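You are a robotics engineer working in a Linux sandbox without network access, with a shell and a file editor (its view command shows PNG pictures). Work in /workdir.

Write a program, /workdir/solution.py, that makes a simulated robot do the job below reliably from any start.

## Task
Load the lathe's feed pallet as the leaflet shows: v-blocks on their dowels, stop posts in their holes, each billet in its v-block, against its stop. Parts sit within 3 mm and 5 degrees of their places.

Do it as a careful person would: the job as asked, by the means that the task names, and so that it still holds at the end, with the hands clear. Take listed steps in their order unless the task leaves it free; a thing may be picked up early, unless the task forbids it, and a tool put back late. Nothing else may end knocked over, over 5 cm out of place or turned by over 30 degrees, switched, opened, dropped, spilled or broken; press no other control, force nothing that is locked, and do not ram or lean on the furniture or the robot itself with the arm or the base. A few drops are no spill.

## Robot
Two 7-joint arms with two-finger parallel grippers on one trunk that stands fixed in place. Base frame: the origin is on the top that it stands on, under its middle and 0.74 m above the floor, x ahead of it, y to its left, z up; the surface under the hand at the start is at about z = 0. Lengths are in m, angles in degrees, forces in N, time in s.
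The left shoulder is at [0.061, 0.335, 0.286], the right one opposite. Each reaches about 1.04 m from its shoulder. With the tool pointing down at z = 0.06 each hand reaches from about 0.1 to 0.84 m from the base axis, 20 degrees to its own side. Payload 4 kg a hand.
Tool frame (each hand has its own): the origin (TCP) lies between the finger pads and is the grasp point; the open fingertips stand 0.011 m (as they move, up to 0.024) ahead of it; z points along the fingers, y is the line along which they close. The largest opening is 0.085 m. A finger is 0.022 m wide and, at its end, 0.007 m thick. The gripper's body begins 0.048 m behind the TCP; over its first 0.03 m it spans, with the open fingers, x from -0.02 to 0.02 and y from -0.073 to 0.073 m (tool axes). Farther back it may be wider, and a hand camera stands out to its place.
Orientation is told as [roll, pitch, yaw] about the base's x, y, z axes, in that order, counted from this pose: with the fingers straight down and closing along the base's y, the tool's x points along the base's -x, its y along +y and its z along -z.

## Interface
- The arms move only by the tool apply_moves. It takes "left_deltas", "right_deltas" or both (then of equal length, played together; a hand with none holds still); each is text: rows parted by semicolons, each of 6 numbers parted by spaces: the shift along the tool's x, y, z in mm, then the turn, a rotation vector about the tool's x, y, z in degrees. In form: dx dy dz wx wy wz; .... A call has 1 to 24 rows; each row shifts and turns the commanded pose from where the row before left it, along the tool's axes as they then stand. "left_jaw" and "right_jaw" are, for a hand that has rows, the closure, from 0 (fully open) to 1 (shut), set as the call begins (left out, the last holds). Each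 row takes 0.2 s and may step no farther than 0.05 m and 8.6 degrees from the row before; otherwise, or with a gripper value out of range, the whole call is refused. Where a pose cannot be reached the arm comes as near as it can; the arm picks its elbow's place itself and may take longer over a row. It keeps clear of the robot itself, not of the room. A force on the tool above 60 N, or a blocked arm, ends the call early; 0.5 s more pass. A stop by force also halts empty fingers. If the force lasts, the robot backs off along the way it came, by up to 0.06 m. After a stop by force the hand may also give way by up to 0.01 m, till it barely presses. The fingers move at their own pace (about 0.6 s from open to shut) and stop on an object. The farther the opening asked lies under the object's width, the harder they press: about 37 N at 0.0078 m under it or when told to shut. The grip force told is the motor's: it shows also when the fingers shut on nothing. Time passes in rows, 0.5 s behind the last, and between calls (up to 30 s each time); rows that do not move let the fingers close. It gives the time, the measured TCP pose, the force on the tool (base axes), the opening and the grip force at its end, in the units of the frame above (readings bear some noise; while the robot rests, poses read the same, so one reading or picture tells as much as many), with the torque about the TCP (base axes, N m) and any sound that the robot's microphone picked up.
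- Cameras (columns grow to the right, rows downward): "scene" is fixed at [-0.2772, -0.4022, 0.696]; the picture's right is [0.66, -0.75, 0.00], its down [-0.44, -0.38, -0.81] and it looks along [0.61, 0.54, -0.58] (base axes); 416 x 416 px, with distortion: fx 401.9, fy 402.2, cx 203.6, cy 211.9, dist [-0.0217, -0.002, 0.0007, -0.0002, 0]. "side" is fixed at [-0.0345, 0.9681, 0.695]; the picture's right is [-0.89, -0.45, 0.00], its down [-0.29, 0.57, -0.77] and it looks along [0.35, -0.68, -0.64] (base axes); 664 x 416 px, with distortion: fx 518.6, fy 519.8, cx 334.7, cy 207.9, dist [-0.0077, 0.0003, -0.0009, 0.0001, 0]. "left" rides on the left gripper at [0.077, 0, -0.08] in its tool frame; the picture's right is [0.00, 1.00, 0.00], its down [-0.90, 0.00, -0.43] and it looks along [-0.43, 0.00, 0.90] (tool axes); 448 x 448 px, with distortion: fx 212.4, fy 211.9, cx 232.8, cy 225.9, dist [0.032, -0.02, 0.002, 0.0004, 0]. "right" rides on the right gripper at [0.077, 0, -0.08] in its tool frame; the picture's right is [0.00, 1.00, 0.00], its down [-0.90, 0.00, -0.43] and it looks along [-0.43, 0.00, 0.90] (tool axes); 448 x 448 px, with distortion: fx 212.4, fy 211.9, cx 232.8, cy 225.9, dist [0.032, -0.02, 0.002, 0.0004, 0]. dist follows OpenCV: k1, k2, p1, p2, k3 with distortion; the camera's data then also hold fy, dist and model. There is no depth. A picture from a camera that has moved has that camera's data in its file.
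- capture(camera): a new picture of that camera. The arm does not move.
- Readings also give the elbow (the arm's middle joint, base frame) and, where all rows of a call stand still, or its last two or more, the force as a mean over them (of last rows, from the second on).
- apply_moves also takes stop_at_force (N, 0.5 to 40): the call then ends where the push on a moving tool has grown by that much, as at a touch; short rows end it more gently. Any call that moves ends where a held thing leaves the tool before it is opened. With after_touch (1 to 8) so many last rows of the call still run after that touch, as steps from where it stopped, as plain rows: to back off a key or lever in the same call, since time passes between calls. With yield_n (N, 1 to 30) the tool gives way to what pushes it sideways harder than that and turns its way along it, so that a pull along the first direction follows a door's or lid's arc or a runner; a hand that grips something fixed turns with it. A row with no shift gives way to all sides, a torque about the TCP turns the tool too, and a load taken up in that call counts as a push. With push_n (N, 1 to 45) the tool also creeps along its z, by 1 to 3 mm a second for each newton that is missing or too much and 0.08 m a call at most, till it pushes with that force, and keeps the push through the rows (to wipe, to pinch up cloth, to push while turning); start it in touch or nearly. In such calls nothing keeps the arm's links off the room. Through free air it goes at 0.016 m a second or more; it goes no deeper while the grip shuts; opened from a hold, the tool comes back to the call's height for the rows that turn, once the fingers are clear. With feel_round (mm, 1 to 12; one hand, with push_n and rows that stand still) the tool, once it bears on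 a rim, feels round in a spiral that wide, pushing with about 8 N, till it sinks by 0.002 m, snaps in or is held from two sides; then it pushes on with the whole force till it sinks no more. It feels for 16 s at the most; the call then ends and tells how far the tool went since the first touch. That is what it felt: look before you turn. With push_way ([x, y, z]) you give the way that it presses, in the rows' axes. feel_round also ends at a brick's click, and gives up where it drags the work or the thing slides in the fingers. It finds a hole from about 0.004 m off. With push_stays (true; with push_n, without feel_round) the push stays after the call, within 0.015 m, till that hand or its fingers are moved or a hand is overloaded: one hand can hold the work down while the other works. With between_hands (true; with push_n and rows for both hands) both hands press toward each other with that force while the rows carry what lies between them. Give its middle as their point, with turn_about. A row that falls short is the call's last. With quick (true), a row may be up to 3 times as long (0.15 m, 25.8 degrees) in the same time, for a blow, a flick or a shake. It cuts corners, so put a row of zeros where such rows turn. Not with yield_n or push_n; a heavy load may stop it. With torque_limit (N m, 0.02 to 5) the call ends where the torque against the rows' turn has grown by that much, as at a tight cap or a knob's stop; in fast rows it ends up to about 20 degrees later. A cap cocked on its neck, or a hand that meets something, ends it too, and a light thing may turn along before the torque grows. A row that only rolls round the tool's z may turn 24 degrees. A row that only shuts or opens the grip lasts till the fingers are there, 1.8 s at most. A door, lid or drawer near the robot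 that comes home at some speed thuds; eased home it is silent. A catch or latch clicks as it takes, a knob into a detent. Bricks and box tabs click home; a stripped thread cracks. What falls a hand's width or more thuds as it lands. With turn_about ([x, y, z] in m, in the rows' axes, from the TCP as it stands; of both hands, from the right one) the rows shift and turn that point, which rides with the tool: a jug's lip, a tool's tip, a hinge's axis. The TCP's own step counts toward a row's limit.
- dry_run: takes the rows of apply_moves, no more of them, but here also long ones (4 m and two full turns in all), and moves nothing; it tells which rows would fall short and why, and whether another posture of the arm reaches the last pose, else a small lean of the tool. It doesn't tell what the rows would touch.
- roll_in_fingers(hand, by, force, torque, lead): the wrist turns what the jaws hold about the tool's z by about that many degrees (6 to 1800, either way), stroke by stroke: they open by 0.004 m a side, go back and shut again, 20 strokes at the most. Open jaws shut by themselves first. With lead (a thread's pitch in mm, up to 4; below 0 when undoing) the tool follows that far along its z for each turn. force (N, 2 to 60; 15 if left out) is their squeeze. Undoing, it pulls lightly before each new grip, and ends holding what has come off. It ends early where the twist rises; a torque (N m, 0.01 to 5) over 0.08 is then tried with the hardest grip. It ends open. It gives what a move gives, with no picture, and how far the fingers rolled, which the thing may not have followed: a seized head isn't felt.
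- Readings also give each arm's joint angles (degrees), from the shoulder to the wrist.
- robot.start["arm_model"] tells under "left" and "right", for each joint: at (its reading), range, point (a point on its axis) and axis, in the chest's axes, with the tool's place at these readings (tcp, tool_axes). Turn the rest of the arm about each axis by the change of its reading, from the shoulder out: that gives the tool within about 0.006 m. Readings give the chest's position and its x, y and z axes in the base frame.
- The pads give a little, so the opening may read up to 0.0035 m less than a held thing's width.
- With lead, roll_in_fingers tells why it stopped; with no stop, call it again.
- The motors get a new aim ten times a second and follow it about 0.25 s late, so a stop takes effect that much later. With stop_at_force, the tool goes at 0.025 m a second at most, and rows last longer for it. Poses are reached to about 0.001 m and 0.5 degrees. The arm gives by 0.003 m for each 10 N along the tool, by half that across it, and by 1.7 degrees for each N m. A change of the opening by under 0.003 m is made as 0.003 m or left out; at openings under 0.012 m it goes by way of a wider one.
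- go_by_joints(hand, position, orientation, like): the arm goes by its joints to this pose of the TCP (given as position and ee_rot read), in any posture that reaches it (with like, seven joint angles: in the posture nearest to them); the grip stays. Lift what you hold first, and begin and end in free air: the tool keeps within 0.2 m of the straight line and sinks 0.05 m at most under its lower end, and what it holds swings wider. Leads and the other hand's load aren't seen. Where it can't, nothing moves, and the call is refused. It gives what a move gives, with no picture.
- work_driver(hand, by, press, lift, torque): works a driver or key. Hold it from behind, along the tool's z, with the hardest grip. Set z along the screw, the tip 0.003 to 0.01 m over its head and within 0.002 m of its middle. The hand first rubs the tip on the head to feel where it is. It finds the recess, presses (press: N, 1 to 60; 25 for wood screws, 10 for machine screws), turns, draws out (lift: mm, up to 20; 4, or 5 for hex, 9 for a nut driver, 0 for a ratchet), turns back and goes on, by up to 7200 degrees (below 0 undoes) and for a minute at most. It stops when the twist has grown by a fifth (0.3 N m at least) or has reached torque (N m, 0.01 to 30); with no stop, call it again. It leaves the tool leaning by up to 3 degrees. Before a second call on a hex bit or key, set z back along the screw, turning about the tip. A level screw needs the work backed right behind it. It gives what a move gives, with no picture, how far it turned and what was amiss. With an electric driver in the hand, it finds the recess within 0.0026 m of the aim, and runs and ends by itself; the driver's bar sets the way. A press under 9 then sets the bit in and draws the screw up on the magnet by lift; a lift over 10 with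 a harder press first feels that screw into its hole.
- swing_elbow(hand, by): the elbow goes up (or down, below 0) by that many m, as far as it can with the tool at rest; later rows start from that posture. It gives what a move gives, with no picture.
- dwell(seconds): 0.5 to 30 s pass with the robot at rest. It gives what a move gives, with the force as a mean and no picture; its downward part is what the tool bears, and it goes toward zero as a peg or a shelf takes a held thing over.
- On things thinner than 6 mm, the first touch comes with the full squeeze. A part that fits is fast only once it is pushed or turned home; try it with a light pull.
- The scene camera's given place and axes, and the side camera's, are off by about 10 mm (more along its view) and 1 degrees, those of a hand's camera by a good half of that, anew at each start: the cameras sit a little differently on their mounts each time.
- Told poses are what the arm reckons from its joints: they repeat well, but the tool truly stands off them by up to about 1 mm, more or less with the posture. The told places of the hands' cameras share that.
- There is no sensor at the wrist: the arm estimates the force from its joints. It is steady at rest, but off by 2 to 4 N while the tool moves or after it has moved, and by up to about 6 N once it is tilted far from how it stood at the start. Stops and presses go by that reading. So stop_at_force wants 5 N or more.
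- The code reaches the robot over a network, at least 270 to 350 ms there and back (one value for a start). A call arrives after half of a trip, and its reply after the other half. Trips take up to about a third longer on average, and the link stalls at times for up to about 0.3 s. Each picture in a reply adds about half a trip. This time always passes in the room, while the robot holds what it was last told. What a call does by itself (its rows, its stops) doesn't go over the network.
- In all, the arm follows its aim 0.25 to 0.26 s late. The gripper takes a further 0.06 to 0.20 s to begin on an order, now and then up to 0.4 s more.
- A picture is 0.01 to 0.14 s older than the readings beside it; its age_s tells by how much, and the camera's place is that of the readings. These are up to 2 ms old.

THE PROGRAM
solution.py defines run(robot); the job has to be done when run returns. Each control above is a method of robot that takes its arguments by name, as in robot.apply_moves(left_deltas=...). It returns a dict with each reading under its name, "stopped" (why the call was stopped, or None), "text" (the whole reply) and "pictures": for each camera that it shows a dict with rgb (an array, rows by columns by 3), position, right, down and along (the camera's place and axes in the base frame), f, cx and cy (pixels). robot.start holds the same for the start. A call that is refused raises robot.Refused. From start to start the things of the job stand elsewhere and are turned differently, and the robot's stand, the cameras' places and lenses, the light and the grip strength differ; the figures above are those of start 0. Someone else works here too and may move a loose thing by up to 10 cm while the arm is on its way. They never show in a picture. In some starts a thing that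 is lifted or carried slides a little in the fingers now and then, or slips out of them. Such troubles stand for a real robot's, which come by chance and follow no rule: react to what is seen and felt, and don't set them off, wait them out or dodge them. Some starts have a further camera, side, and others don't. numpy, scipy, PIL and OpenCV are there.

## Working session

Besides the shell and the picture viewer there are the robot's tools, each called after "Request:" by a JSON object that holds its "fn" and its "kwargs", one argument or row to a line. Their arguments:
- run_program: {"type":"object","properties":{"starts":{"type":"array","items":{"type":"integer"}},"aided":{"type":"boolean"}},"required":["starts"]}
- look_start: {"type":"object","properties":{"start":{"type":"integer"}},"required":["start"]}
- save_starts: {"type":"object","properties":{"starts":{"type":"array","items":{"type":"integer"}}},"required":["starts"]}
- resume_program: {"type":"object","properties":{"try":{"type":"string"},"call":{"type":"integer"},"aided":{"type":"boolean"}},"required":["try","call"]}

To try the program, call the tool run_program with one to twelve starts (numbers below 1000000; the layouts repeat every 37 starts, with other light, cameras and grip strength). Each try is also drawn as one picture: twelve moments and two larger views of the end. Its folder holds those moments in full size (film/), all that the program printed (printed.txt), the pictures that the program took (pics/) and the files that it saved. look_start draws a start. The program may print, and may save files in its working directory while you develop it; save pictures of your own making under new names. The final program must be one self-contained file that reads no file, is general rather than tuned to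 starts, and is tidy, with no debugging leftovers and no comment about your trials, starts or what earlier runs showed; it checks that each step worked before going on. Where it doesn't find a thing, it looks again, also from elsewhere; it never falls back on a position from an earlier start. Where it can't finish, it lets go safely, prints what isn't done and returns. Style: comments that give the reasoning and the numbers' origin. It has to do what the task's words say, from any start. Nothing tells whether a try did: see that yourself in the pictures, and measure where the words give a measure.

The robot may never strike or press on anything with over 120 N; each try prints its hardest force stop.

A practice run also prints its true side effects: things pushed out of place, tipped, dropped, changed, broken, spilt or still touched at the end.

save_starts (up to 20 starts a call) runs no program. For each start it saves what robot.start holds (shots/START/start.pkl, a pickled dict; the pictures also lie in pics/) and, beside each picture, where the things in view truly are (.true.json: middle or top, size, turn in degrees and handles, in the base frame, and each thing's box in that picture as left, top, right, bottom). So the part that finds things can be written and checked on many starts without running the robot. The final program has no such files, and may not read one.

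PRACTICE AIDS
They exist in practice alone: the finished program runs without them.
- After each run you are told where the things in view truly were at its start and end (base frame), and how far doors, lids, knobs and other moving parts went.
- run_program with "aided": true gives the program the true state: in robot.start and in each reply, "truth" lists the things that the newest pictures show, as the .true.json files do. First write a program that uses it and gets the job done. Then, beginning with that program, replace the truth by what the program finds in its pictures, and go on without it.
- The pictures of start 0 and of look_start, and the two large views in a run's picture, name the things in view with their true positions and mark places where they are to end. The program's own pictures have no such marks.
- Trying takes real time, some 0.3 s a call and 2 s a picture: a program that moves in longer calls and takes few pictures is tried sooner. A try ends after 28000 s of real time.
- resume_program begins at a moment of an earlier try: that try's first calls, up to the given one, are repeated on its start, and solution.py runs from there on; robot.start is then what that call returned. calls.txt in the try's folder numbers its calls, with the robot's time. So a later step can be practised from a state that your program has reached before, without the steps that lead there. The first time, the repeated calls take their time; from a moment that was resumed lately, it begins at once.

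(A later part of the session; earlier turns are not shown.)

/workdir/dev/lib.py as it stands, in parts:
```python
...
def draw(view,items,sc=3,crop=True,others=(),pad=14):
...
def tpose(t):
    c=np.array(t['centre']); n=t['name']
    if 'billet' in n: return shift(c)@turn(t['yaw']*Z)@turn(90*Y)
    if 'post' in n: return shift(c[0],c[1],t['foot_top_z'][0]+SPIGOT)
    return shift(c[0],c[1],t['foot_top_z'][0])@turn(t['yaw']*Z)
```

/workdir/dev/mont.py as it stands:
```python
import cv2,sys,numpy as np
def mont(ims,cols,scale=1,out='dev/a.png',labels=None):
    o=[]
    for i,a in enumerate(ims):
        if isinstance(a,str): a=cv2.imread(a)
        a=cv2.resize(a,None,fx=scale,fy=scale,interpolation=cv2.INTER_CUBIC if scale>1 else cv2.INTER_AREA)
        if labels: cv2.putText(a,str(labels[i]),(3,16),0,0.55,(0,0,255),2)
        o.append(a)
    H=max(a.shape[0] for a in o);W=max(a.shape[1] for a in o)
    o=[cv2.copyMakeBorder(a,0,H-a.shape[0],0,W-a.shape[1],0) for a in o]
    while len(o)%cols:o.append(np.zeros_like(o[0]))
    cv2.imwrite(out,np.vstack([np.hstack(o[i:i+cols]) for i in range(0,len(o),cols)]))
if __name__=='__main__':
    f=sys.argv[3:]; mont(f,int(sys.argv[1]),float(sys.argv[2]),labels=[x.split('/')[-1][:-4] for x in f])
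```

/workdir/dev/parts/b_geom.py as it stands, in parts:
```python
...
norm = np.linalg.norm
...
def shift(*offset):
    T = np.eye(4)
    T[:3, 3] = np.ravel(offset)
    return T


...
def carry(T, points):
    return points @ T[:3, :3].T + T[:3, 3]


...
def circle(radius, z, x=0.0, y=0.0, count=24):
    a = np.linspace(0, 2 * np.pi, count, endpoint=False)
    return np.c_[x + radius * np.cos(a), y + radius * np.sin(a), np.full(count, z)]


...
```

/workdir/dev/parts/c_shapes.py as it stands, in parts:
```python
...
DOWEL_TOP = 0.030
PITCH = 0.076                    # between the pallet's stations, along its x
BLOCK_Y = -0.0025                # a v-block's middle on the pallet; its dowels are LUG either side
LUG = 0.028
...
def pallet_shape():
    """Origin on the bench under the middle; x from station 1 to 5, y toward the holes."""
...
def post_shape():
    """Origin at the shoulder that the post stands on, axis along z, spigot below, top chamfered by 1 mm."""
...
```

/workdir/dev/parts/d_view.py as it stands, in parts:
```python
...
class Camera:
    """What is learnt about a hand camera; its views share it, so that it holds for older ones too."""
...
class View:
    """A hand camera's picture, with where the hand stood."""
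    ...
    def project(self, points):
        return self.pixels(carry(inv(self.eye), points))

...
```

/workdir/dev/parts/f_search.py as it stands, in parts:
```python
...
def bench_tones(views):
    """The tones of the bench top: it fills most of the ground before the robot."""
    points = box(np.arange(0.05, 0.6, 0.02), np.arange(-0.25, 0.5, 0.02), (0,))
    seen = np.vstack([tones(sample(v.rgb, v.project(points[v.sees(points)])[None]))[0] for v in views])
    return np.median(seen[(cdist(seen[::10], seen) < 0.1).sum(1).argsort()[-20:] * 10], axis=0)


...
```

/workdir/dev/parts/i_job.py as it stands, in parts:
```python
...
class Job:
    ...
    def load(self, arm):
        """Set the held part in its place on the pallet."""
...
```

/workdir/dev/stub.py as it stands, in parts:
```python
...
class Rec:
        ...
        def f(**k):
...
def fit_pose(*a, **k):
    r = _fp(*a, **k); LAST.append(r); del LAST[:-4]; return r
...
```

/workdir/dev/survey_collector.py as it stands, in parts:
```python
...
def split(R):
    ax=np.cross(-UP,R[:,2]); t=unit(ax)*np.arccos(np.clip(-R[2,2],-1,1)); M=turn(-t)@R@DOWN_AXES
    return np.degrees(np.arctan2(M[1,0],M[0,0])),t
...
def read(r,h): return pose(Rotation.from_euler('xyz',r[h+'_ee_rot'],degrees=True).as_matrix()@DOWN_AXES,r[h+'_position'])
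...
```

```bash
cd /workdir; cat runs/010_start0/log.txt | cut -c1-170 | head -150
```

```text
30 50s search pallet 0.51 (227.8 215.9 13.3) up(-0.0 0.0 1.0) err(1.8 4.9 -1.7) tilt 0
30 50s search post rack 0.54 (459.8 197.5 10.5) up(-0.0 -0.0 1.0) 
40 77s mount 0.85 (3.9 0.1 4.9)
50 108s mount 0.85 (1.3 -1.7 -1.5)
50 108s search blue v-block 0.64 (460.4 548.5 16.5) up(0.0 0.0 1.0) err(1.4 0.5 -0.5) tilt 0
50 108s search green v-block 0.66 (383.5 645.3 12.4) up(0.0 0.0 1.0) err(1.5 0.3 -0.6) tilt 0
50 108s search red v-block 0.67 (593.2 588.8 15.8) up(0.0 0.0 1.0) err(1.2 -0.2 -0.2) tilt 0
50 108s search yellow v-block 0.56 (264.2 465.7 14.5) up(0.0 0.0 1.0) err(1.2 -0.3 0.5) tilt 0
50 108s search white v-block 0.57 (455.2 393.1 13.3) up(0.0 0.0 1.0) err(0.2 0.1 1.3) tilt 0
50 108s search brass billet 0.60 (319.3 -108.5 19.2) up(-1.0 -0.0 0.0) err(1.3 1.5 -2.8) tilt 0
50 108s search copper billet 0.58 (510.5 -1.2 13.2) up(-1.0 0.0 0.0) err(0.5 -0.2 -0.8) tilt 0
50 108s search nylon billet 0.62 (257.4 -109.9 34.3) up(-1.0 0.0 -0.0) err(1.4 0.1 3.3) tilt 0
50 108s search aluminium billet 0.32 (380.9 -109.3 32.8) up(-1.0 -0.0 0.0) err(0.9 0.7 -1.2) tilt 0
50 108s search steel billet 0.56 (469.5 -240.7 15.4) up(-1.0 -0.0 0.0) err(-0.5 0.3 -0.6) tilt 0
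50 108s plan blue v-block 2.47 left [0.4, 11.86, 0.03, 23.95, -7.17, 73.34] (0.048, 0.064, False)
52 123s refit blue v-block 0.81 moved(-1.4 -0.6 0.2)0.1deg err(0.0 -0.1 -0.3) tilt 0
52 123s refit green v-block 0.85 moved(-1.7 0.1 0.1)0.0deg err(-0.2 0.4 -0.5) tilt 0
52 123s refit red v-block 0.83 moved(-0.9 -0.1 -0.6)0.1deg err(0.3 -0.3 -0.8) tilt 0
52 123s plan blue v-block 2.38 left [0.4, 11.83, 0.03, 23.94, -7.2, 73.27] (0.048, 0.064, False)
54 126s refit blue v-block 0.44 moved(-0.0 -0.0 0.1)0.0deg err(78.0 13.8 -0.3) tilt 0
54 126s TROUBLE the blue v-block is not where it was
55 129s plan blue v-block 2.38 left [0.4, 11.83, 0.03, 23.94, -7.2, 73.27] (0.048, 0.064, False)
57 130s refit blue v-block 0.05 moved(0.6 -1.0 -0.0)3.8deg err(78.6 12.9 -0.4) tilt 0
57 130s search blue v-block 0.59 (381.0 533.5 16.4) up(0.0 0.0 1.0) err(-0.0 -0.5 -0.6) tilt 0
57 130s refit green v-block 0.85 moved(-0.1 -0.1 -0.2)0.0deg err(-0.3 0.3 -0.6) tilt 0
57 130s refit red v-block 0.82 moved(0.2 0.2 -0.4)0.1deg err(0.4 -0.1 -1.2) tilt 0
57 130s plan blue v-block 2.67 left [0.49, 43.72, 0.03, -13.6, 20.97, 212.97] (0.048, 0.064, False)
60 139s refit blue v-block 0.86 moved(0.5 -0.0 0.1)0.1deg err(0.4 -0.5 -0.5) tilt 0
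60 139s refit yellow v-block 0.82 moved(-1.9 0.6 -0.5)0.2deg err(-0.7 0.3 0.0) tilt 0
60 139s plan blue v-block 2.33 left [0.49, 43.66, 0.03, -13.59, 20.98, 212.94] (0.048, 0.064, False)
62 142s refit blue v-block 0.82 moved(-0.2 0.1 0.1)0.0deg err(0.2 -0.4 -0.4) tilt 0
65 147s guarded free off (0.2 0.1 0.5) 0.3deg F (1.1 0.0 -0.9)
66 149s shut gap 48.0 F (1.1 0.0 -0.8) 36.8
67 151s STOP stopped in row 7 (left hand): the held thing left the tool; the commanded pose is now the measured one
67 151s TROUBLE lifting the blue v-block, the hand was stopped in row 7 (left hand): the held thing left the tool; the commanded pose is now the measured one
68 154s HUNT blue v-block
72 161s search blue v-block 0.66 (380.7 532.3 16.4) up(-0.0 0.0 1.0) err(-0.3 0.3 -0.6) tilt 0
72 161s plan blue v-block 3.04 left [0.3, 13.53, 0.03, 22.15, -11.6, 63.4] (0.048, 0.064, False)
72 161s plan green v-block 2.56 left [0.57, 51.74, 0.03, -10.45, 22.71, 204.71] (0.048, 0.064, False)
74 173s refit green v-block 0.84 moved(0.0 -1.1 -0.1)0.1deg err(-0.3 -0.8 -0.7) tilt 0
74 173s refit blue v-block 0.86 moved(-0.4 -0.3 -0.1)0.1deg err(-0.6 0.0 -0.7) tilt 0
74 173s plan green v-block 2.35 left [0.57, 51.65, 0.03, -10.45, 22.71, 204.71] (0.048, 0.064, False)
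76 176s refit green v-block 0.83 moved(-0.1 0.1 0.3)0.0deg err(-0.4 -0.7 -0.4) tilt 0
79 181s guarded free off (-0.1 0.1 0.2) 0.3deg F (-0.9 -1.0 -0.6)
80 183s shut gap 48.0 F (-0.8 -1.1 -0.6) 36.6
83 190s inhand green v-block 0.80/0.80 moved(0.3 -0.1 -0.6)0.6deg err(0.0 -0.0 -0.1) tilt 0 gap 48.0
83 190s pallet 0.64 moved(-0.9 -0.5 -0.2)0.1deg err(-1.1 -0.8 -0.2) tilt 0
85 192s inhand green v-block 0.81/0.81 moved(0.0 -0.0 -0.0)0.2deg err(-0.2 0.5 -0.0) tilt 1 gap 48.0
85 192s pallet 0.59 moved(0.0 0.0 0.3)0.0deg err(-1.1 -0.8 0.2) tilt 0
88 198s guarded touch off (0.4 -0.1 1.9) 0.3deg F (0.7 1.0 -1.3)
92 204s pallet 0.61 moved(-0.3 0.0 -0.4)0.0deg err(-1.4 -0.8 -0.2) tilt 0
92 204s refit green v-block 0.82 moved(-0.0 -0.0 -0.2)0.2deg err(-0.3 0.2 0.0) tilt 0
92 204s SEATED green v-block 0.4mm 0.2deg
92 204s plan blue v-block 3.12 left [0.29, 13.52, 0.03, 22.13, -11.64, 63.29] (0.048, 0.064, False)
92 204s plan red v-block 1.94 left [0.66, 31.37, 0.03, -10.06, 12.44, 218.98] (0.048, 0.064, False)
94 210s refit red v-block 0.88 moved(-0.9 0.2 0.5)0.1deg err(-0.5 0.0 -0.6) tilt 0
94 210s plan red v-block 1.79 left [0.66, 31.41, 0.03, -10.04, 12.46, 218.87] (0.048, 0.064, False)
96 213s refit red v-block 0.86 moved(-0.0 0.1 0.3)0.0deg err(-0.5 0.2 -0.3) tilt 0
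98 217s guarded free off (0.1 0.6 0.5) 0.4deg F (0.3 -0.1 -0.3)
99 219s shut gap 48.0 F (0.2 -0.2 -0.4) 36.3
103 228s inhand red v-block 0.79/0.80 moved(1.1 -0.1 1.7)2.0deg err(0.1 0.2 -0.0) tilt 2 gap 48.0
103 228s pallet 0.67 moved(0.9 -0.0 0.2)0.0deg err(-0.6 -0.8 0.0) tilt 0
105 230s inhand red v-block 0.79/0.80 moved(-0.1 -0.0 0.1)0.3deg err(-0.0 0.3 -0.2) tilt 1 gap 48.0
105 230s pallet 0.60 moved(-0.2 0.0 -0.1)0.0deg err(-0.8 -0.8 -0.1) tilt 0
107 234s guarded touch off (-0.2 0.1 2.4) 0.3deg F (0.2 1.6 0.4)
111 240s pallet 0.64 moved(-0.2 0.1 -0.2)0.1deg err(-1.0 -0.7 -0.2) tilt 0
111 240s refit red v-block 0.81 moved(-0.5 -0.1 0.7)0.7deg err(-0.7 0.3 0.1) tilt 0
111 240s SEATED red v-block 0.9mm 0.7deg
111 240s plan blue v-block 3.11 left [0.29, 13.52, 0.03, 22.13, -11.64, 63.29] (0.048, 0.064, False)
111 240s plan yellow v-block 1.03 left [0.33, 27.7, 0.03, 4.78, 15.27, 162.61] (0.048, 0.064, False)
113 244s refit yellow v-block 0.80 moved(0.7 -0.1 0.3)0.0deg err(0.0 0.2 0.3) tilt 0
113 244s plan yellow v-block 1.00 left [0.33, 27.62, 0.03, 4.77, 15.27, 162.67] (0.048, 0.064, False)
115 247s refit yellow v-block 0.79 moved(-0.0 0.0 -0.0)0.0deg err(0.0 0.2 0.3) tilt 0
117 251s guarded free off (-0.0 -0.7 -0.1) 0.3deg F (0.1 -0.8 -0.5)
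118 253s shut gap 48.0 F (0.1 -0.8 -0.6) 36.7
121 259s inhand yellow v-block 0.76/0.76 moved(0.1 -0.1 0.2)0.4deg err(-0.3 0.3 0.7) tilt 1 gap 48.0
121 259s pallet 0.65 moved(0.5 0.1 0.0)0.0deg err(-0.5 -0.6 -0.2) tilt 0
123 262s inhand yellow v-block 0.76/0.76 moved(0.1 -0.0 -0.0)0.1deg err(-0.4 0.2 -0.1) tilt 0 gap 48.0
123 262s pallet 0.57 moved(-0.1 -0.5 0.1)0.0deg err(-0.6 -1.1 -0.1) tilt 0
128 270s guarded touch off (0.0 0.7 2.2) 0.4deg F (0.7 0.7 -0.5)
132 275s pallet 0.63 moved(0.1 0.5 -0.0)0.0deg err(-0.4 -0.6 -0.2) tilt 0
132 275s refit yellow v-block 0.77 moved(-0.1 0.6 0.7)0.6deg err(0.5 -0.3 0.6) tilt 0
132 275s SEATED yellow v-block 0.8mm 0.6deg
132 275s plan blue v-block 3.10 left [0.29, 13.52, 0.03, 22.13, -11.64, 63.29] (0.048, 0.064, False)
132 275s plan white v-block 0.47 left [0.42, 3.33, 0.03, 7.14, 3.61, 116.83] (0.048, 0.064, False)
134 280s refit white v-block 0.78 moved(-0.3 -0.6 0.1)0.6deg err(-0.1 -0.5 1.4) tilt 0
134 280s plan white v-block 0.36 left [0.42, 3.22, 0.03, 7.17, 3.55, 116.35] (0.048, 0.064, False)
136 283s refit white v-block 0.78 moved(-0.2 0.0 -0.3)0.0deg err(-0.3 -0.5 1.2) tilt 0
138 287s guarded free off (-0.8 -0.0 0.2) 0.3deg F (0.9 0.2 0.1)
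139 289s shut gap 48.0 F (0.8 0.1 0.2) 36.6
142 296s inhand white v-block 0.70/0.71 moved(-0.2 -0.1 0.7)0.8deg err(-0.5 0.5 0.2) tilt 0 gap 48.0
142 296s pallet 0.72 moved(0.7 0.2 -0.0)0.3deg err(0.3 -0.4 -0.2) tilt 0
144 298s inhand white v-block 0.73/0.73 moved(-0.0 -0.1 0.0)0.3deg err(-0.5 -0.1 0.6) tilt 0 gap 48.0
144 298s pallet 0.61 moved(-0.2 -0.2 0.3)0.3deg err(0.1 -0.6 0.1) tilt 0
146 302s guarded free off (0.5 0.4 2.1) 0.4deg F (0.0 -0.1 1.6)
150 308s pallet 0.65 moved(0.3 0.1 -0.1)0.1deg err(0.3 -0.5 -0.0) tilt 0
150 308s refit white v-block 0.79 moved(0.5 0.0 0.8)0.7deg err(0.1 -0.1 1.3) tilt 0
150 308s SEATED white v-block 0.9mm 0.7deg
150 308s plan blue v-block 3.09 left [0.29, 13.52, 0.03, 22.13, -11.64, 63.29] (0.048, 0.064, False)
152 314s refit blue v-block 0.79 moved(0.5 -0.1 0.3)0.2deg err(-0.1 -0.1 -0.3) tilt 0
152 314s plan blue v-block 2.88 left [0.29, 13.5, 0.03, 22.1, -11.7, 63.14] (0.048, 0.064, False)
154 316s refit blue v-block 0.79 moved(-0.1 0.0 0.2)0.0deg err(-0.2 -0.1 -0.1) tilt 0
156 321s guarded free off (0.2 0.1 -0.6) 0.3deg F (1.5 -0.4 1.0)
157 323s shut gap 48.0 F (1.0 -0.6 0.1) 36.8
160 329s inhand blue v-block 0.81/0.81 moved(0.1 -0.1 -0.1)0.5deg err(0.3 0.1 0.8) tilt 0 gap 48.0
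160 329s pallet 0.66 moved(-1.4 -0.2 0.1)0.3deg err(-1.1 -0.7 0.1) tilt 0
162 331s inhand blue v-block 0.81/0.81 moved(0.0 -0.0 -0.1)0.0deg err(0.5 -0.7 0.6) tilt 0 gap 48.0
162 331s pallet 0.57 moved(-0.7 -0.3 0.0)0.2deg err(-1.7 -1.0 0.2) tilt 0
165 337s guarded touch off (0.4 0.1 2.1) 0.4deg F (1.3 0.5 0.0)
169 342s pallet 0.63 moved(-0.2 0.5 -0.5)0.3deg err(-1.9 -0.5 -0.3) tilt 0
169 342s refit blue v-block 0.81 moved(0.1 0.3 0.5)0.2deg err(-0.2 0.2 0.2) tilt 0
169 342s SEATED blue v-block 1.2mm 0.4deg
169 342s plan stop post 1 0.67 left [0.5, -25.91, 0.07, -3.46, 7.21, 205.64] (0.016, 0.032, False)
171 347s refit stop post 1 0.67 moved(-0.4 0.6 -0.1)0.1deg err(-1.0 0.4 -0.6) tilt 0
171 347s refit copper billet 0.78 moved(-1.7 -1.4 -1.0)0.7deg err(-1.2 -1.6 -1.8) tilt 0
171 347s plan stop post 1 0.64 left [0.5, -25.92, 0.07, -3.39, 7.25, 205.65] (0.016, 0.032, False)
173 351s refit stop post 1 0.74 moved(0.1 -0.4 -0.4)0.2deg err(-1.0 -0.1 -1.1) tilt 0
176 356s guarded free off (-0.2 -0.1 0.2) 0.1deg F (-0.3 -1.2 0.0)
177 358s shut gap 15.9 F (-0.4 -1.4 0.0) 37.9
180 364s inhand stop post 1 0.79/0.79 moved(0.7 -0.1 0.1)0.4deg err(-1.2 0.4 -0.4) tilt 0 gap 15.9
180 364s pallet 0.90 moved(1.5 0.3 0.7)0.4deg err(-0.4 -0.2 0.4) tilt 0
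182 367s inhand stop post 1 0.77/0.77 moved(0.2 0.0 0.1)0.6deg err(-1.0 0.4 -0.6) tilt 0 gap 15.9
182 367s pallet 0.88 moved(0.0 -0.2 0.3)0.1deg err(-0.4 -0.4 0.6) tilt 0
187 375s guarded free off (-0.3 0.4 0.3) 0.5deg F (0.7 -0.5 -1.2)
191 380s pallet 0.90 moved(-0.1 0.2 0.1)0.1deg err(-0.6 -0.2 0.7) tilt 0
191 380s refit stop post 1 0.66 moved(0.0 0.9 -1.1)0.9deg err(-0.1 0.4 0.1) tilt 0
191 380s SEATED stop post 1 1.4mm 0.9deg
191 380s plan stop post 2 0.50 right [0.63, 50.21, 0.07, 0.0, -0.0, 219.52] (0.016, 0.032, False)
195 396s refit stop post 2 0.82 moved(0.7 0.1 -0.1)0.2deg err(0.3 -0.2 -0.6) tilt 0
195 396s plan stop post 2 0.00 right [0.63, 50.13, 0.07, 0.08, 0.07, 219.6] (0.016, 0.032, False)
197 399s refit stop post 2 0.80 moved(0.2 -0.3 -0.1)0.2deg err(0.5 -0.4 -0.7) tilt 0
199 403s guarded free off (0.5 -0.4 -0.2) 0.5deg F (-1.1 -0.3 0.2)
200 405s shut gap 15.9 F (-1.3 -0.1 0.5) 37.0
203 412s inhand stop post 2 0.82/0.82 moved(-0.5 0.0 0.2)1.1deg err(-0.1 0.1 -1.2) tilt 1 gap 15.9
203 412s pallet 0.88 moved(0.5 -0.1 -0.8)0.0deg err(-0.0 -0.2 -0.1) tilt 0
205 414s inhand stop post 2 0.75/0.75 moved(0.2 0.1 -0.2)0.1deg err(0.5 -0.7 -0.6) tilt 1 gap 15.9
205 414s pallet 0.83 moved(0.3 -0.0 0.5)0.0deg err(0.2 -0.3 0.5) tilt 0
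208 419s guarded free off (0.1 -0.0 0.6) 0.2deg F (-0.7 -1.0 2.5)
212 425s pallet 0.86 moved(-0.0 -0.0 0.0)0.0deg err(0.2 -0.3 0.5) tilt 0
212 425s refit stop post 2 0.72 moved(0.1 0.9 -0.8)1.0deg err(0.3 -0.3 0.2) tilt 0
212 425s SEATED stop post 2 1.2mm 1.0deg
212 425s plan stop post 3 0.01 right [0.67, 52.62, 0.07, 0.0, -0.0, 127.11] (0.016, 0.032, False)
214 428s refit stop post 3 0.56 moved(-0.3 0.1 0.0)0.1deg err(-0.5 -0.2 -0.5) tilt 0
214 428s plan stop post 3 0.01 right [0.67, 52.6, 0.07, 0.08, -0.1, 127.13] (0.016, 0.032, False)
216 432s refit stop post 3 0.54 moved(2.5 0.1 -0.1)0.4deg err(2.0 -0.0 -0.6) tilt 0
218 436s guarded free off (0.5 0.4 -0.1) 0.3deg F (-0.5 -0.3 2.4)
219 438s shut gap 15.9 F (-0.4 -1.2 2.7) 36.6
222 443s inhand stop post 3 0.76/0.76 moved(-2.2 0.0 0.8)0.9deg err(0.3 0.6 -1.4) tilt 0 gap 15.9
222 443s pallet 0.81 moved(0.2 0.5 -0.9)0.0deg err(0.4 0.2 -0.3) tilt 0
224 445s inhand stop post 3 0.81/0.81 moved(0.6 0.1 -0.5)0.3deg err(0.7 0.2 -0.6) tilt 0 gap 15.9
```

```bash
cd /workdir && grep -n "brass\|copper\|TROUB" runs/010_start0/log.txt | sed -n '9,40p' | cut -c1-170; echo; grep -B12 -A6 -m1 "TROUB" runs/010_start1/log.txt | cut -c1-170;  grep "SEATED" runs/010_start1/log.txt | cut -c1-100; echo; grep -B14 -A3 "fell short" runs/010_start2/log.txt | cut -c1-170; echo; grep -B22 -A3 "does not go" runs/010_start3/log.txt | cut -c1-170; tail -qn1 runs/010*/log.txt
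```

```text
219:331 652s refit brass billet 0.73 moved(-1.3 -3.2 -5.1)1.4deg err(-0.1 -4.9 -6.9) tilt 0
220:331 652s plan brass billet 1.80 right [0.37, 45.26, 0.04, -5.59, 5.72, 224.34] (0.025, 0.041, False)
221:333 655s refit brass billet 0.65 moved(-0.0 0.3 1.6)0.4deg err(-0.1 -4.6 -5.2) tilt 0
225:337 664s TROUBLE lifting the brass billet, the hand was stopped in row 7 (right hand): the held thing left the tool; the commanded pose is now the measured one
226:338 666s HUNT brass billet
227:342 672s search brass billet 0.57 (284.7 -115.5 19.3) up(-1.0 0.0 -0.0) err(-0.3 0.5 -0.7) tilt 125
228:342 672s plan brass billet 2.17 right [0.34, 49.41, 0.04, -5.47, 5.84, 223.09] (0.025, 0.041, False)
229:344 678s refit brass billet 0.70 moved(0.9 -2.4 -3.2)2.1deg err(0.5 -1.8 -3.9) tilt 125
230:344 678s plan brass billet 1.84 right [0.34, 49.02, 0.04, -5.48, 5.82, 223.27] (0.025, 0.041, False)
231:346 681s refit brass billet 0.66 moved(0.2 0.4 1.2)0.6deg err(0.7 -1.4 -2.7) tilt 125
234:353 695s inhand brass billet 0.72/0.76 moved(1.4 0.2 -4.8)3.1deg err(0.3 -0.1 1.4) tilt 126 gap 24.8
236:355 697s inhand brass billet 0.75/0.76 moved(-0.2 -0.0 1.5)1.8deg err(0.7 0.4 -0.8) tilt 126 gap 24.8
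240:365 712s refit brass billet 0.77 moved(0.3 0.6 -1.4)0.8deg err(-0.6 0.3 -1.6) tilt 127
241:365 712s SEATED brass billet 1.5mm 0.8deg
242:365 712s plan copper billet 1.25 right [0.56, 36.11, 0.03, 0.0, 0.0, 201.78] (0.028, 0.044, False)
243:367 716s refit copper billet 0.72 moved(0.7 -0.2 -1.0)0.4deg err(-0.5 -1.8 -2.9) tilt 0
244:367 716s plan copper billet 1.15 right [0.56, 36.06, 0.03, 0.0, 0.0, 201.82] (0.028, 0.044, False)
245:369 719s refit copper billet 0.69 moved(-0.2 0.1 0.3)0.9deg err(-0.8 -1.6 -2.6) tilt 0
248:374 728s TROUBLE held as it is, the copper billet cannot be set down there
249:375 730s ASIDE copper billet
250:375 730s TROUBLE held as it is, the copper billet cannot be set down there
251:375 730s ASIDE copper billet
252:375 730s TROUBLE held as it is, the copper billet cannot be set down there
253:375 730s ASIDE copper billet
254:375 730s TROUBLE held as it is, the copper billet cannot be set down there
255:375 730s ASIDE copper billet
256:375 730s TROUBLE held as it is, the copper billet cannot be set down there
257:375 730s ASIDE copper billet
258:375 730s TROUBLE held as it is, the copper billet cannot be set down there
259:375 730s ASIDE copper billet
260:375 730s TROUBLE held as it is, the copper billet cannot be set down there
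261:375 730s ASIDE copper billet

388 723s SEATED stop post 3 1.3mm 1.7deg
388 723s refit stop post 4 0.70 moved(-0.4 0.4 0.3)1.1deg err(-1.3 -0.9 0.4) tilt 0
388 723s SEATED stop post 4 0.7mm 0.6deg
388 723s refit stop post 5 0.73 moved(1.4 0.6 -0.2)1.8deg err(-0.4 -0.2 0.3) tilt 2
388 723s SEATED stop post 5 1.5mm 1.9deg
388 723s refit nylon billet 0.87 moved(-0.7 0.5 -1.3)0.9deg err(-0.1 0.1 0.2) tilt 22
388 723s SEATED nylon billet 0.5mm 0.4deg
388 723s refit brass billet 0.76 moved(1.8 -0.3 0.8)0.8deg err(-0.8 -0.4 -0.6) tilt 5
388 723s SEATED brass billet 1.6mm 0.3deg
388 723s refit steel billet 0.76 moved(0.4 0.4 0.6)0.9deg err(-0.4 -0.4 -0.2) tilt 2
388 723s SEATED steel billet 0.4mm 0.3deg
388 723s plan stop post 2 inf
388 723s TROUBLE there is no way to take the stop post 2
389 752s plan stop post 2 inf
389 752s TROUBLE there is no way to take the stop post 2
390 781s plan stop post 2 inf
390 781s TROUBLE there is no way to take the stop post 2
391 812s plan stop post 2 inf
391 812s TROUBLE there is no way to take the stop post 2
71 164s SEATED blue v-block 1.0mm 0.4deg
92 198s SEATED green v-block 0.5mm 0.4deg
113 234s SEATED red v-block 0.8mm 0.7deg
138 288s SEATED yellow v-block 0.8mm 0.6deg
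160 326s SEATED white v-block 0.4mm 0.3deg
184 368s SEATED stop post 1 0.9mm 0.6deg
204 402s SEATED stop post 2 0.7mm 0.5deg
223 432s SEATED stop post 3 0.3mm 0.8deg
245 466s SEATED stop post 4 0.8mm 0.8deg
266 499s SEATED stop post 5 0.6mm 0.5deg
288 540s SEATED aluminium billet 1.3mm 0.7deg
314 596s SEATED brass billet 1.5mm 0.6deg
336 633s SEATED nylon billet 1.4mm 0.6deg
358 670s SEATED copper billet 1.4mm 0.7deg
380 706s SEATED steel billet 0.9mm 0.7deg
384 713s SEATED stop post 1 0.4mm 1.4deg
384 713s NOT SEATED stop post 2 2.8mm 0.5deg
384 713s SEATED aluminium billet 0.8mm 0.2deg
384 713s SEATED copper billet 0.4mm 0.4deg
388 723s SEATED stop post 3 1.3mm 1.7deg
388 723s SEATED stop post 4 0.7mm 0.6deg
388 723s SEATED stop post 5 1.5mm 1.9deg
388 723s SEATED nylon billet 0.5mm 0.4deg
388 723s SEATED brass billet 1.6mm 0.3deg
388 723s SEATED steel billet 0.4mm 0.3deg

166 358s plan stop post 1 0.01 right [0.53, 47.78, 0.07, 0.01, -0.06, 282.28] (0.016, 0.032, False)
168 361s refit stop post 1 0.70 moved(0.1 0.0 -0.0)0.2deg err(0.7 0.2 -0.5) tilt 0
170 366s guarded free off (0.8 -0.4 0.1) 0.1deg F (-0.2 1.8 0.1)
171 368s shut gap 15.6 F (0.0 1.6 0.1) 27.4
175 379s inhand stop post 1 0.78/0.78 moved(0.6 0.1 0.6)0.2deg err(0.2 0.3 0.3) tilt 0 gap 15.6
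175 379s pallet 0.90 moved(0.3 -0.3 0.1)0.5deg err(0.1 0.2 -1.4) tilt 0
177 381s inhand stop post 1 0.76/0.78 moved(3.4 -0.4 -1.7)3.4deg err(1.8 3.4 1.9) tilt 1 gap 15.6
177 381s pallet 0.91 moved(-0.1 -0.3 -0.1)0.0deg err(0.1 -0.1 -1.5) tilt 0
182 389s guarded touch off (0.4 -0.6 17.3) 0.3deg F (-0.1 0.6 0.4)
184 390s inhand stop post 1 0.63/0.67 moved(4.9 -0.2 -3.3)3.1deg err(3.0 8.6 4.7) tilt 4 gap 15.6
184 390s pallet 0.88 moved(-0.4 -0.3 -0.1)0.1deg err(-0.4 -0.4 -1.6) tilt 0
189 398s guarded touch off (0.7 2.8 16.5) 0.5deg F (2.0 1.4 -0.3)
191 399s inhand stop post 1 0.54/0.62 moved(9.6 -0.5 -11.0)1.0deg err(7.0 19.4 10.1) tilt 11 gap 15.6
191 399s pallet 0.86 moved(0.2 0.0 -0.0)0.0deg err(-0.2 -0.3 -1.7) tilt 0
195 405s TROUBLE the right hand fell short
196 407s ASIDE stop post 1
196 407s TROUBLE held as it is, the stop post 1 cannot be set down there
197 409s ASIDE stop post 1

251 493s pallet 0.72 moved(0.6 0.9 0.5)0.5deg err(0.1 0.3 -0.2) tilt 0
256 501s guarded free off (-0.1 -0.3 1.7) 0.1deg F (1.6 -1.3 4.8)
260 508s pallet 0.73 moved(0.0 0.0 0.1)0.1deg err(0.2 0.3 -0.1) tilt 0
260 508s refit stop post 4 0.77 moved(0.4 0.5 0.2)0.6deg err(0.4 1.3 0.5) tilt 0
260 508s SEATED stop post 4 0.5mm 0.6deg
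260 508s plan stop post 5 0.88 right [0.67, 52.56, 0.07, 9.64, -12.77, 217.05] (0.016, 0.032, False)
262 511s refit stop post 5 0.82 moved(0.6 0.9 -0.0)0.3deg err(0.5 1.0 -0.5) tilt 0
262 511s plan stop post 5 0.83 right [0.67, 52.5, 0.07, 9.79, -12.65, 217.08] (0.016, 0.032, False)
264 515s refit stop post 5 0.76 moved(0.2 0.1 -0.2)0.4deg err(0.7 1.2 -0.7) tilt 0
266 520s guarded free off (-0.6 -0.9 0.1) 0.3deg F (0.7 -0.5 1.4)
267 522s shut gap 16.1 F (0.7 -0.5 1.7) 24.6
270 527s inhand stop post 5 0.71/0.79 moved(5.6 0.1 -10.0)2.4deg err(0.6 3.8 10.5) tilt 1 gap 16.1
270 527s pallet 0.84 moved(-0.5 -0.2 0.1)0.0deg err(-0.4 0.1 0.1) tilt 0
272 530s inhand stop post 5 0.81/0.87 moved(-0.3 -0.1 3.6)6.3deg err(0.3 3.7 6.7) tilt 4 gap 16.1
272 530s pallet 0.86 moved(-0.2 -1.1 -0.8)0.2deg err(-0.6 -1.0 -0.7) tilt 0
277 538s guarded touch off (-0.2 1.6 9.1) 0.3deg F (0.8 -0.1 0.9)
279 540s inhand stop post 5 0.83/0.83 moved(1.0 -0.2 -0.7)1.2deg err(0.9 3.6 7.0) tilt 4 gap 16.1
279 540s pallet 0.86 moved(-0.1 0.0 -0.1)0.0deg err(-0.7 -1.0 -0.8) tilt 0
284 548s guarded touch off (-0.1 2.6 9.5) 0.9deg F (0.5 0.9 1.6)
286 550s inhand stop post 5 0.80/0.80 moved(0.8 0.0 -0.1)1.9deg err(0.9 4.0 7.0) tilt 4 gap 16.1
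286 550s pallet 0.83 moved(0.2 0.3 0.1)0.1deg err(-0.5 -0.7 -0.7) tilt 0
291 558s guarded touch off (-0.5 3.3 7.5) 0.7deg F (0.7 -0.4 1.1)
292 560s TROUBLE the stop post 5 does not go into its place
293 562s ASIDE stop post 5
293 562s TROUBLE held as it is, the stop post 5 cannot be set down there
293 562s ASIDE stop post 5
382 752s cpu 56
393 850s cpu 221
206 434s cpu 29
301 589s cpu 38
```

```bash
cd /workdir && cat > dev/rec.py <<'EOF'
exec(open('/workdir/dev/lib.py').read())
np.set_printoptions(suppress=True,precision=2,linewidth=160)
class Run:
    def __init__(s,run):
        s.d=glob.glob(f'/workdir/runs/{run}')[0]; s.C=pickle.load(open(s.d+'/calls.pkl','rb'))
        s.caps=[i+1 for i,c in enumerate(s.C) if c[0]=='capture']
        fs=sorted((f for f in glob.glob(s.d+'/pics/*.png') if '/000_' not in f),key=lambda f:int(f.split('/')[-1].split('_')[0]))
        s.file=dict(zip(s.caps,fs)); s.M={h:Camera() for h in('left','right')}
        st=pickle.load(open(s.d+'/state.pkl','rb')); s.M['right'].mount,s.M['left'].mount=st['mounts'][0],st['mounts'][-1]
        s.log=open(s.d+'/log.txt').read().split('\n')
        for h in s.M: s.M[h].bench=bench_tones([v for v in map(s.view,s.caps[:8]) if v.side==h])
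    def picture(s,i):
        n,k,r=s.C[i-1]; side=k['camera']; p=dict(r['pictures'][side]); p['rgb']=cv2.imread(s.file[i])[...,::-1]
        gap=next((c[2][side+'_finger_gap'] for c in s.C[i-2::-1] if side+'_finger_gap' in c[2]),.085)
        return p,gap,side,r.get('truth')
    def view(s,i):
        p,gap,side,t=s.picture(i); v=View(p,gap,s.M[side]); v.side=side; v.truth=t; v.i=i; v.gap=gap; return v
    def cap(s,i): return max(c for c in s.caps if c<=i)
    def show(s,idx,cols=4,sc=1): mont([s.file[s.cap(i)] for i in idx],cols,sc,labels=idx)
def near(v,name,pt=None):
    ts=[t for t in v.truth if name in t['name']]
    pt=carry(v.hand,np.array([0,0,.03])) if pt is None else pt
    return min(ts,key=lambda t:norm(np.array(t['centre'])-pt))
def cpose(t,shape):
    T=tpose(t); return shift(np.array(t['centre'])-carry(T,shape.middle))@T
EOF
cat > /tmp/v.py <<'EOF'
exec(open('/workdir/dev/rec.py').read())
ims=[]; sh=post_shape()
for run,idx in (('010_start3',(270,272)),('010_start2',(175,177)),('010_start0',(180,205))):
    R=Run(run)
    for i in idx:
        v=R.view(i); t=near(v,'post'); T=cpose(t,sh); 
        if not ims: print(t)
        uv=v.project(carry(T,sh.corners)); c=uv.mean(0).astype(int)
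        a=draw(v,[(sh,T)],5,False); b=draw(v,[],5,False)
        sl=np.s_[(c[1]-50)*5:(c[1]+50)*5,(c[0]-32)*5:(c[0]+32)*5]
        ims.append(np.vstack([b[sl],a[sl]]))
cv2.imwrite('/workdir/dev/a.png',np.hstack(ims))
EOF
python3 /tmp/v.py
```

```text
{'name': 'stop post', 'centre': [0.217, 0.373, 0.1], 'size': [0.016, 0.016, 0.065], 'yaw': -93.0, 'tilt': 1, 'foot_top_z': [0.067, 0.133]}
```

View /workdir/dev/a.png

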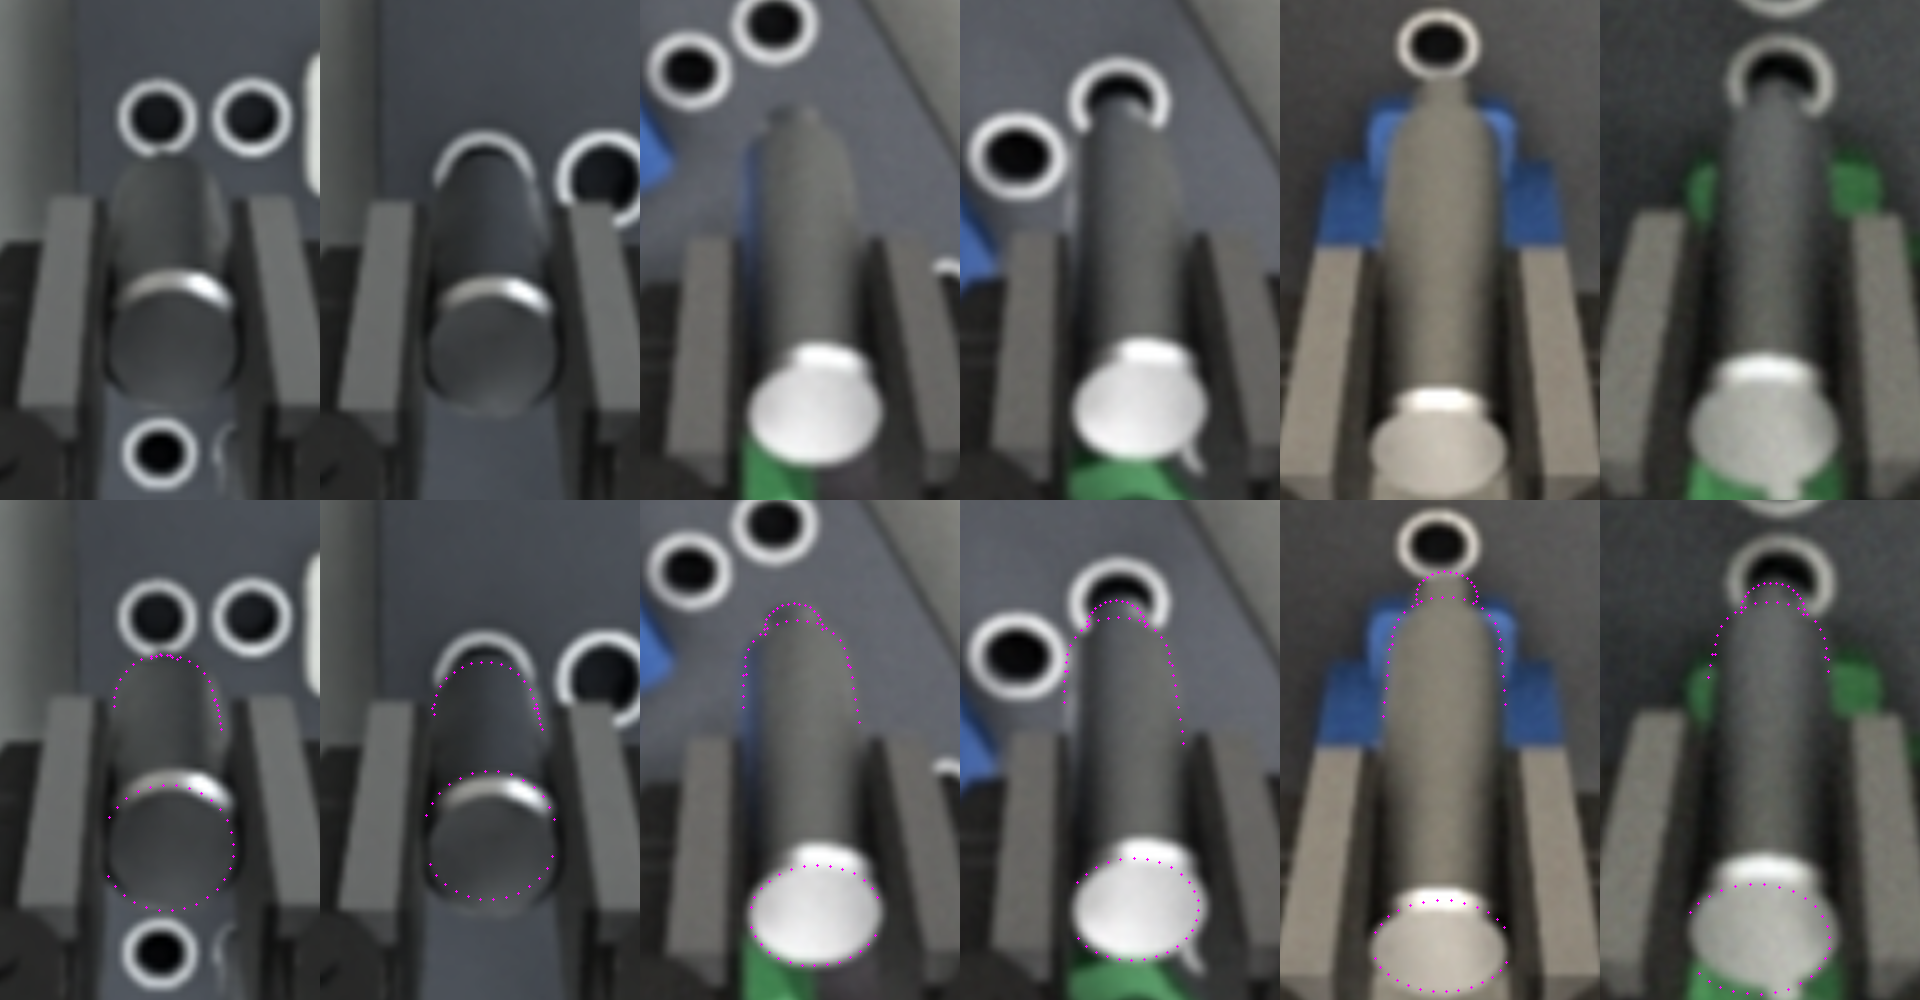

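```bash
cd /workdir && cat > /tmp/v.py <<'EOF'
exec(open('/workdir/dev/rec.py').read())
ims=[]; sh=pallet_shape(); R=Run('010_start0')
P=tpose([t for t in R.view(R.cap(40)).truth if 'pallet' in t['name']][0])
cal=[R.view(i) for i in R.caps[8:16]]
P,s=fit_pose(cal,sh,P,(.002,.002,.001,0,0,1)); print(P[:3,3]*1e3,s)
for i in (162,105):
    v=R.view(i); a=draw(v,[(sh,P)],3,False)
    for x in PITCH*np.arange(-2,3):
        for y in (-LUG,LUG):
            for u,w in (v.project(carry(P,circle(.004,DOWEL_TOP,x,y+BLOCK_Y)))+.5)*3-.5: cv2.circle(a,(int(u),int(w)),1,(0,255,0),-1)
    ims.append(a[:900,150:1200])
cv2.imwrite('/workdir/dev/a.png',np.hstack(ims))
EOF
python3 /tmp/v.py
```

```text
[226.24 210.66   0.29] 0.8017115324542948
```

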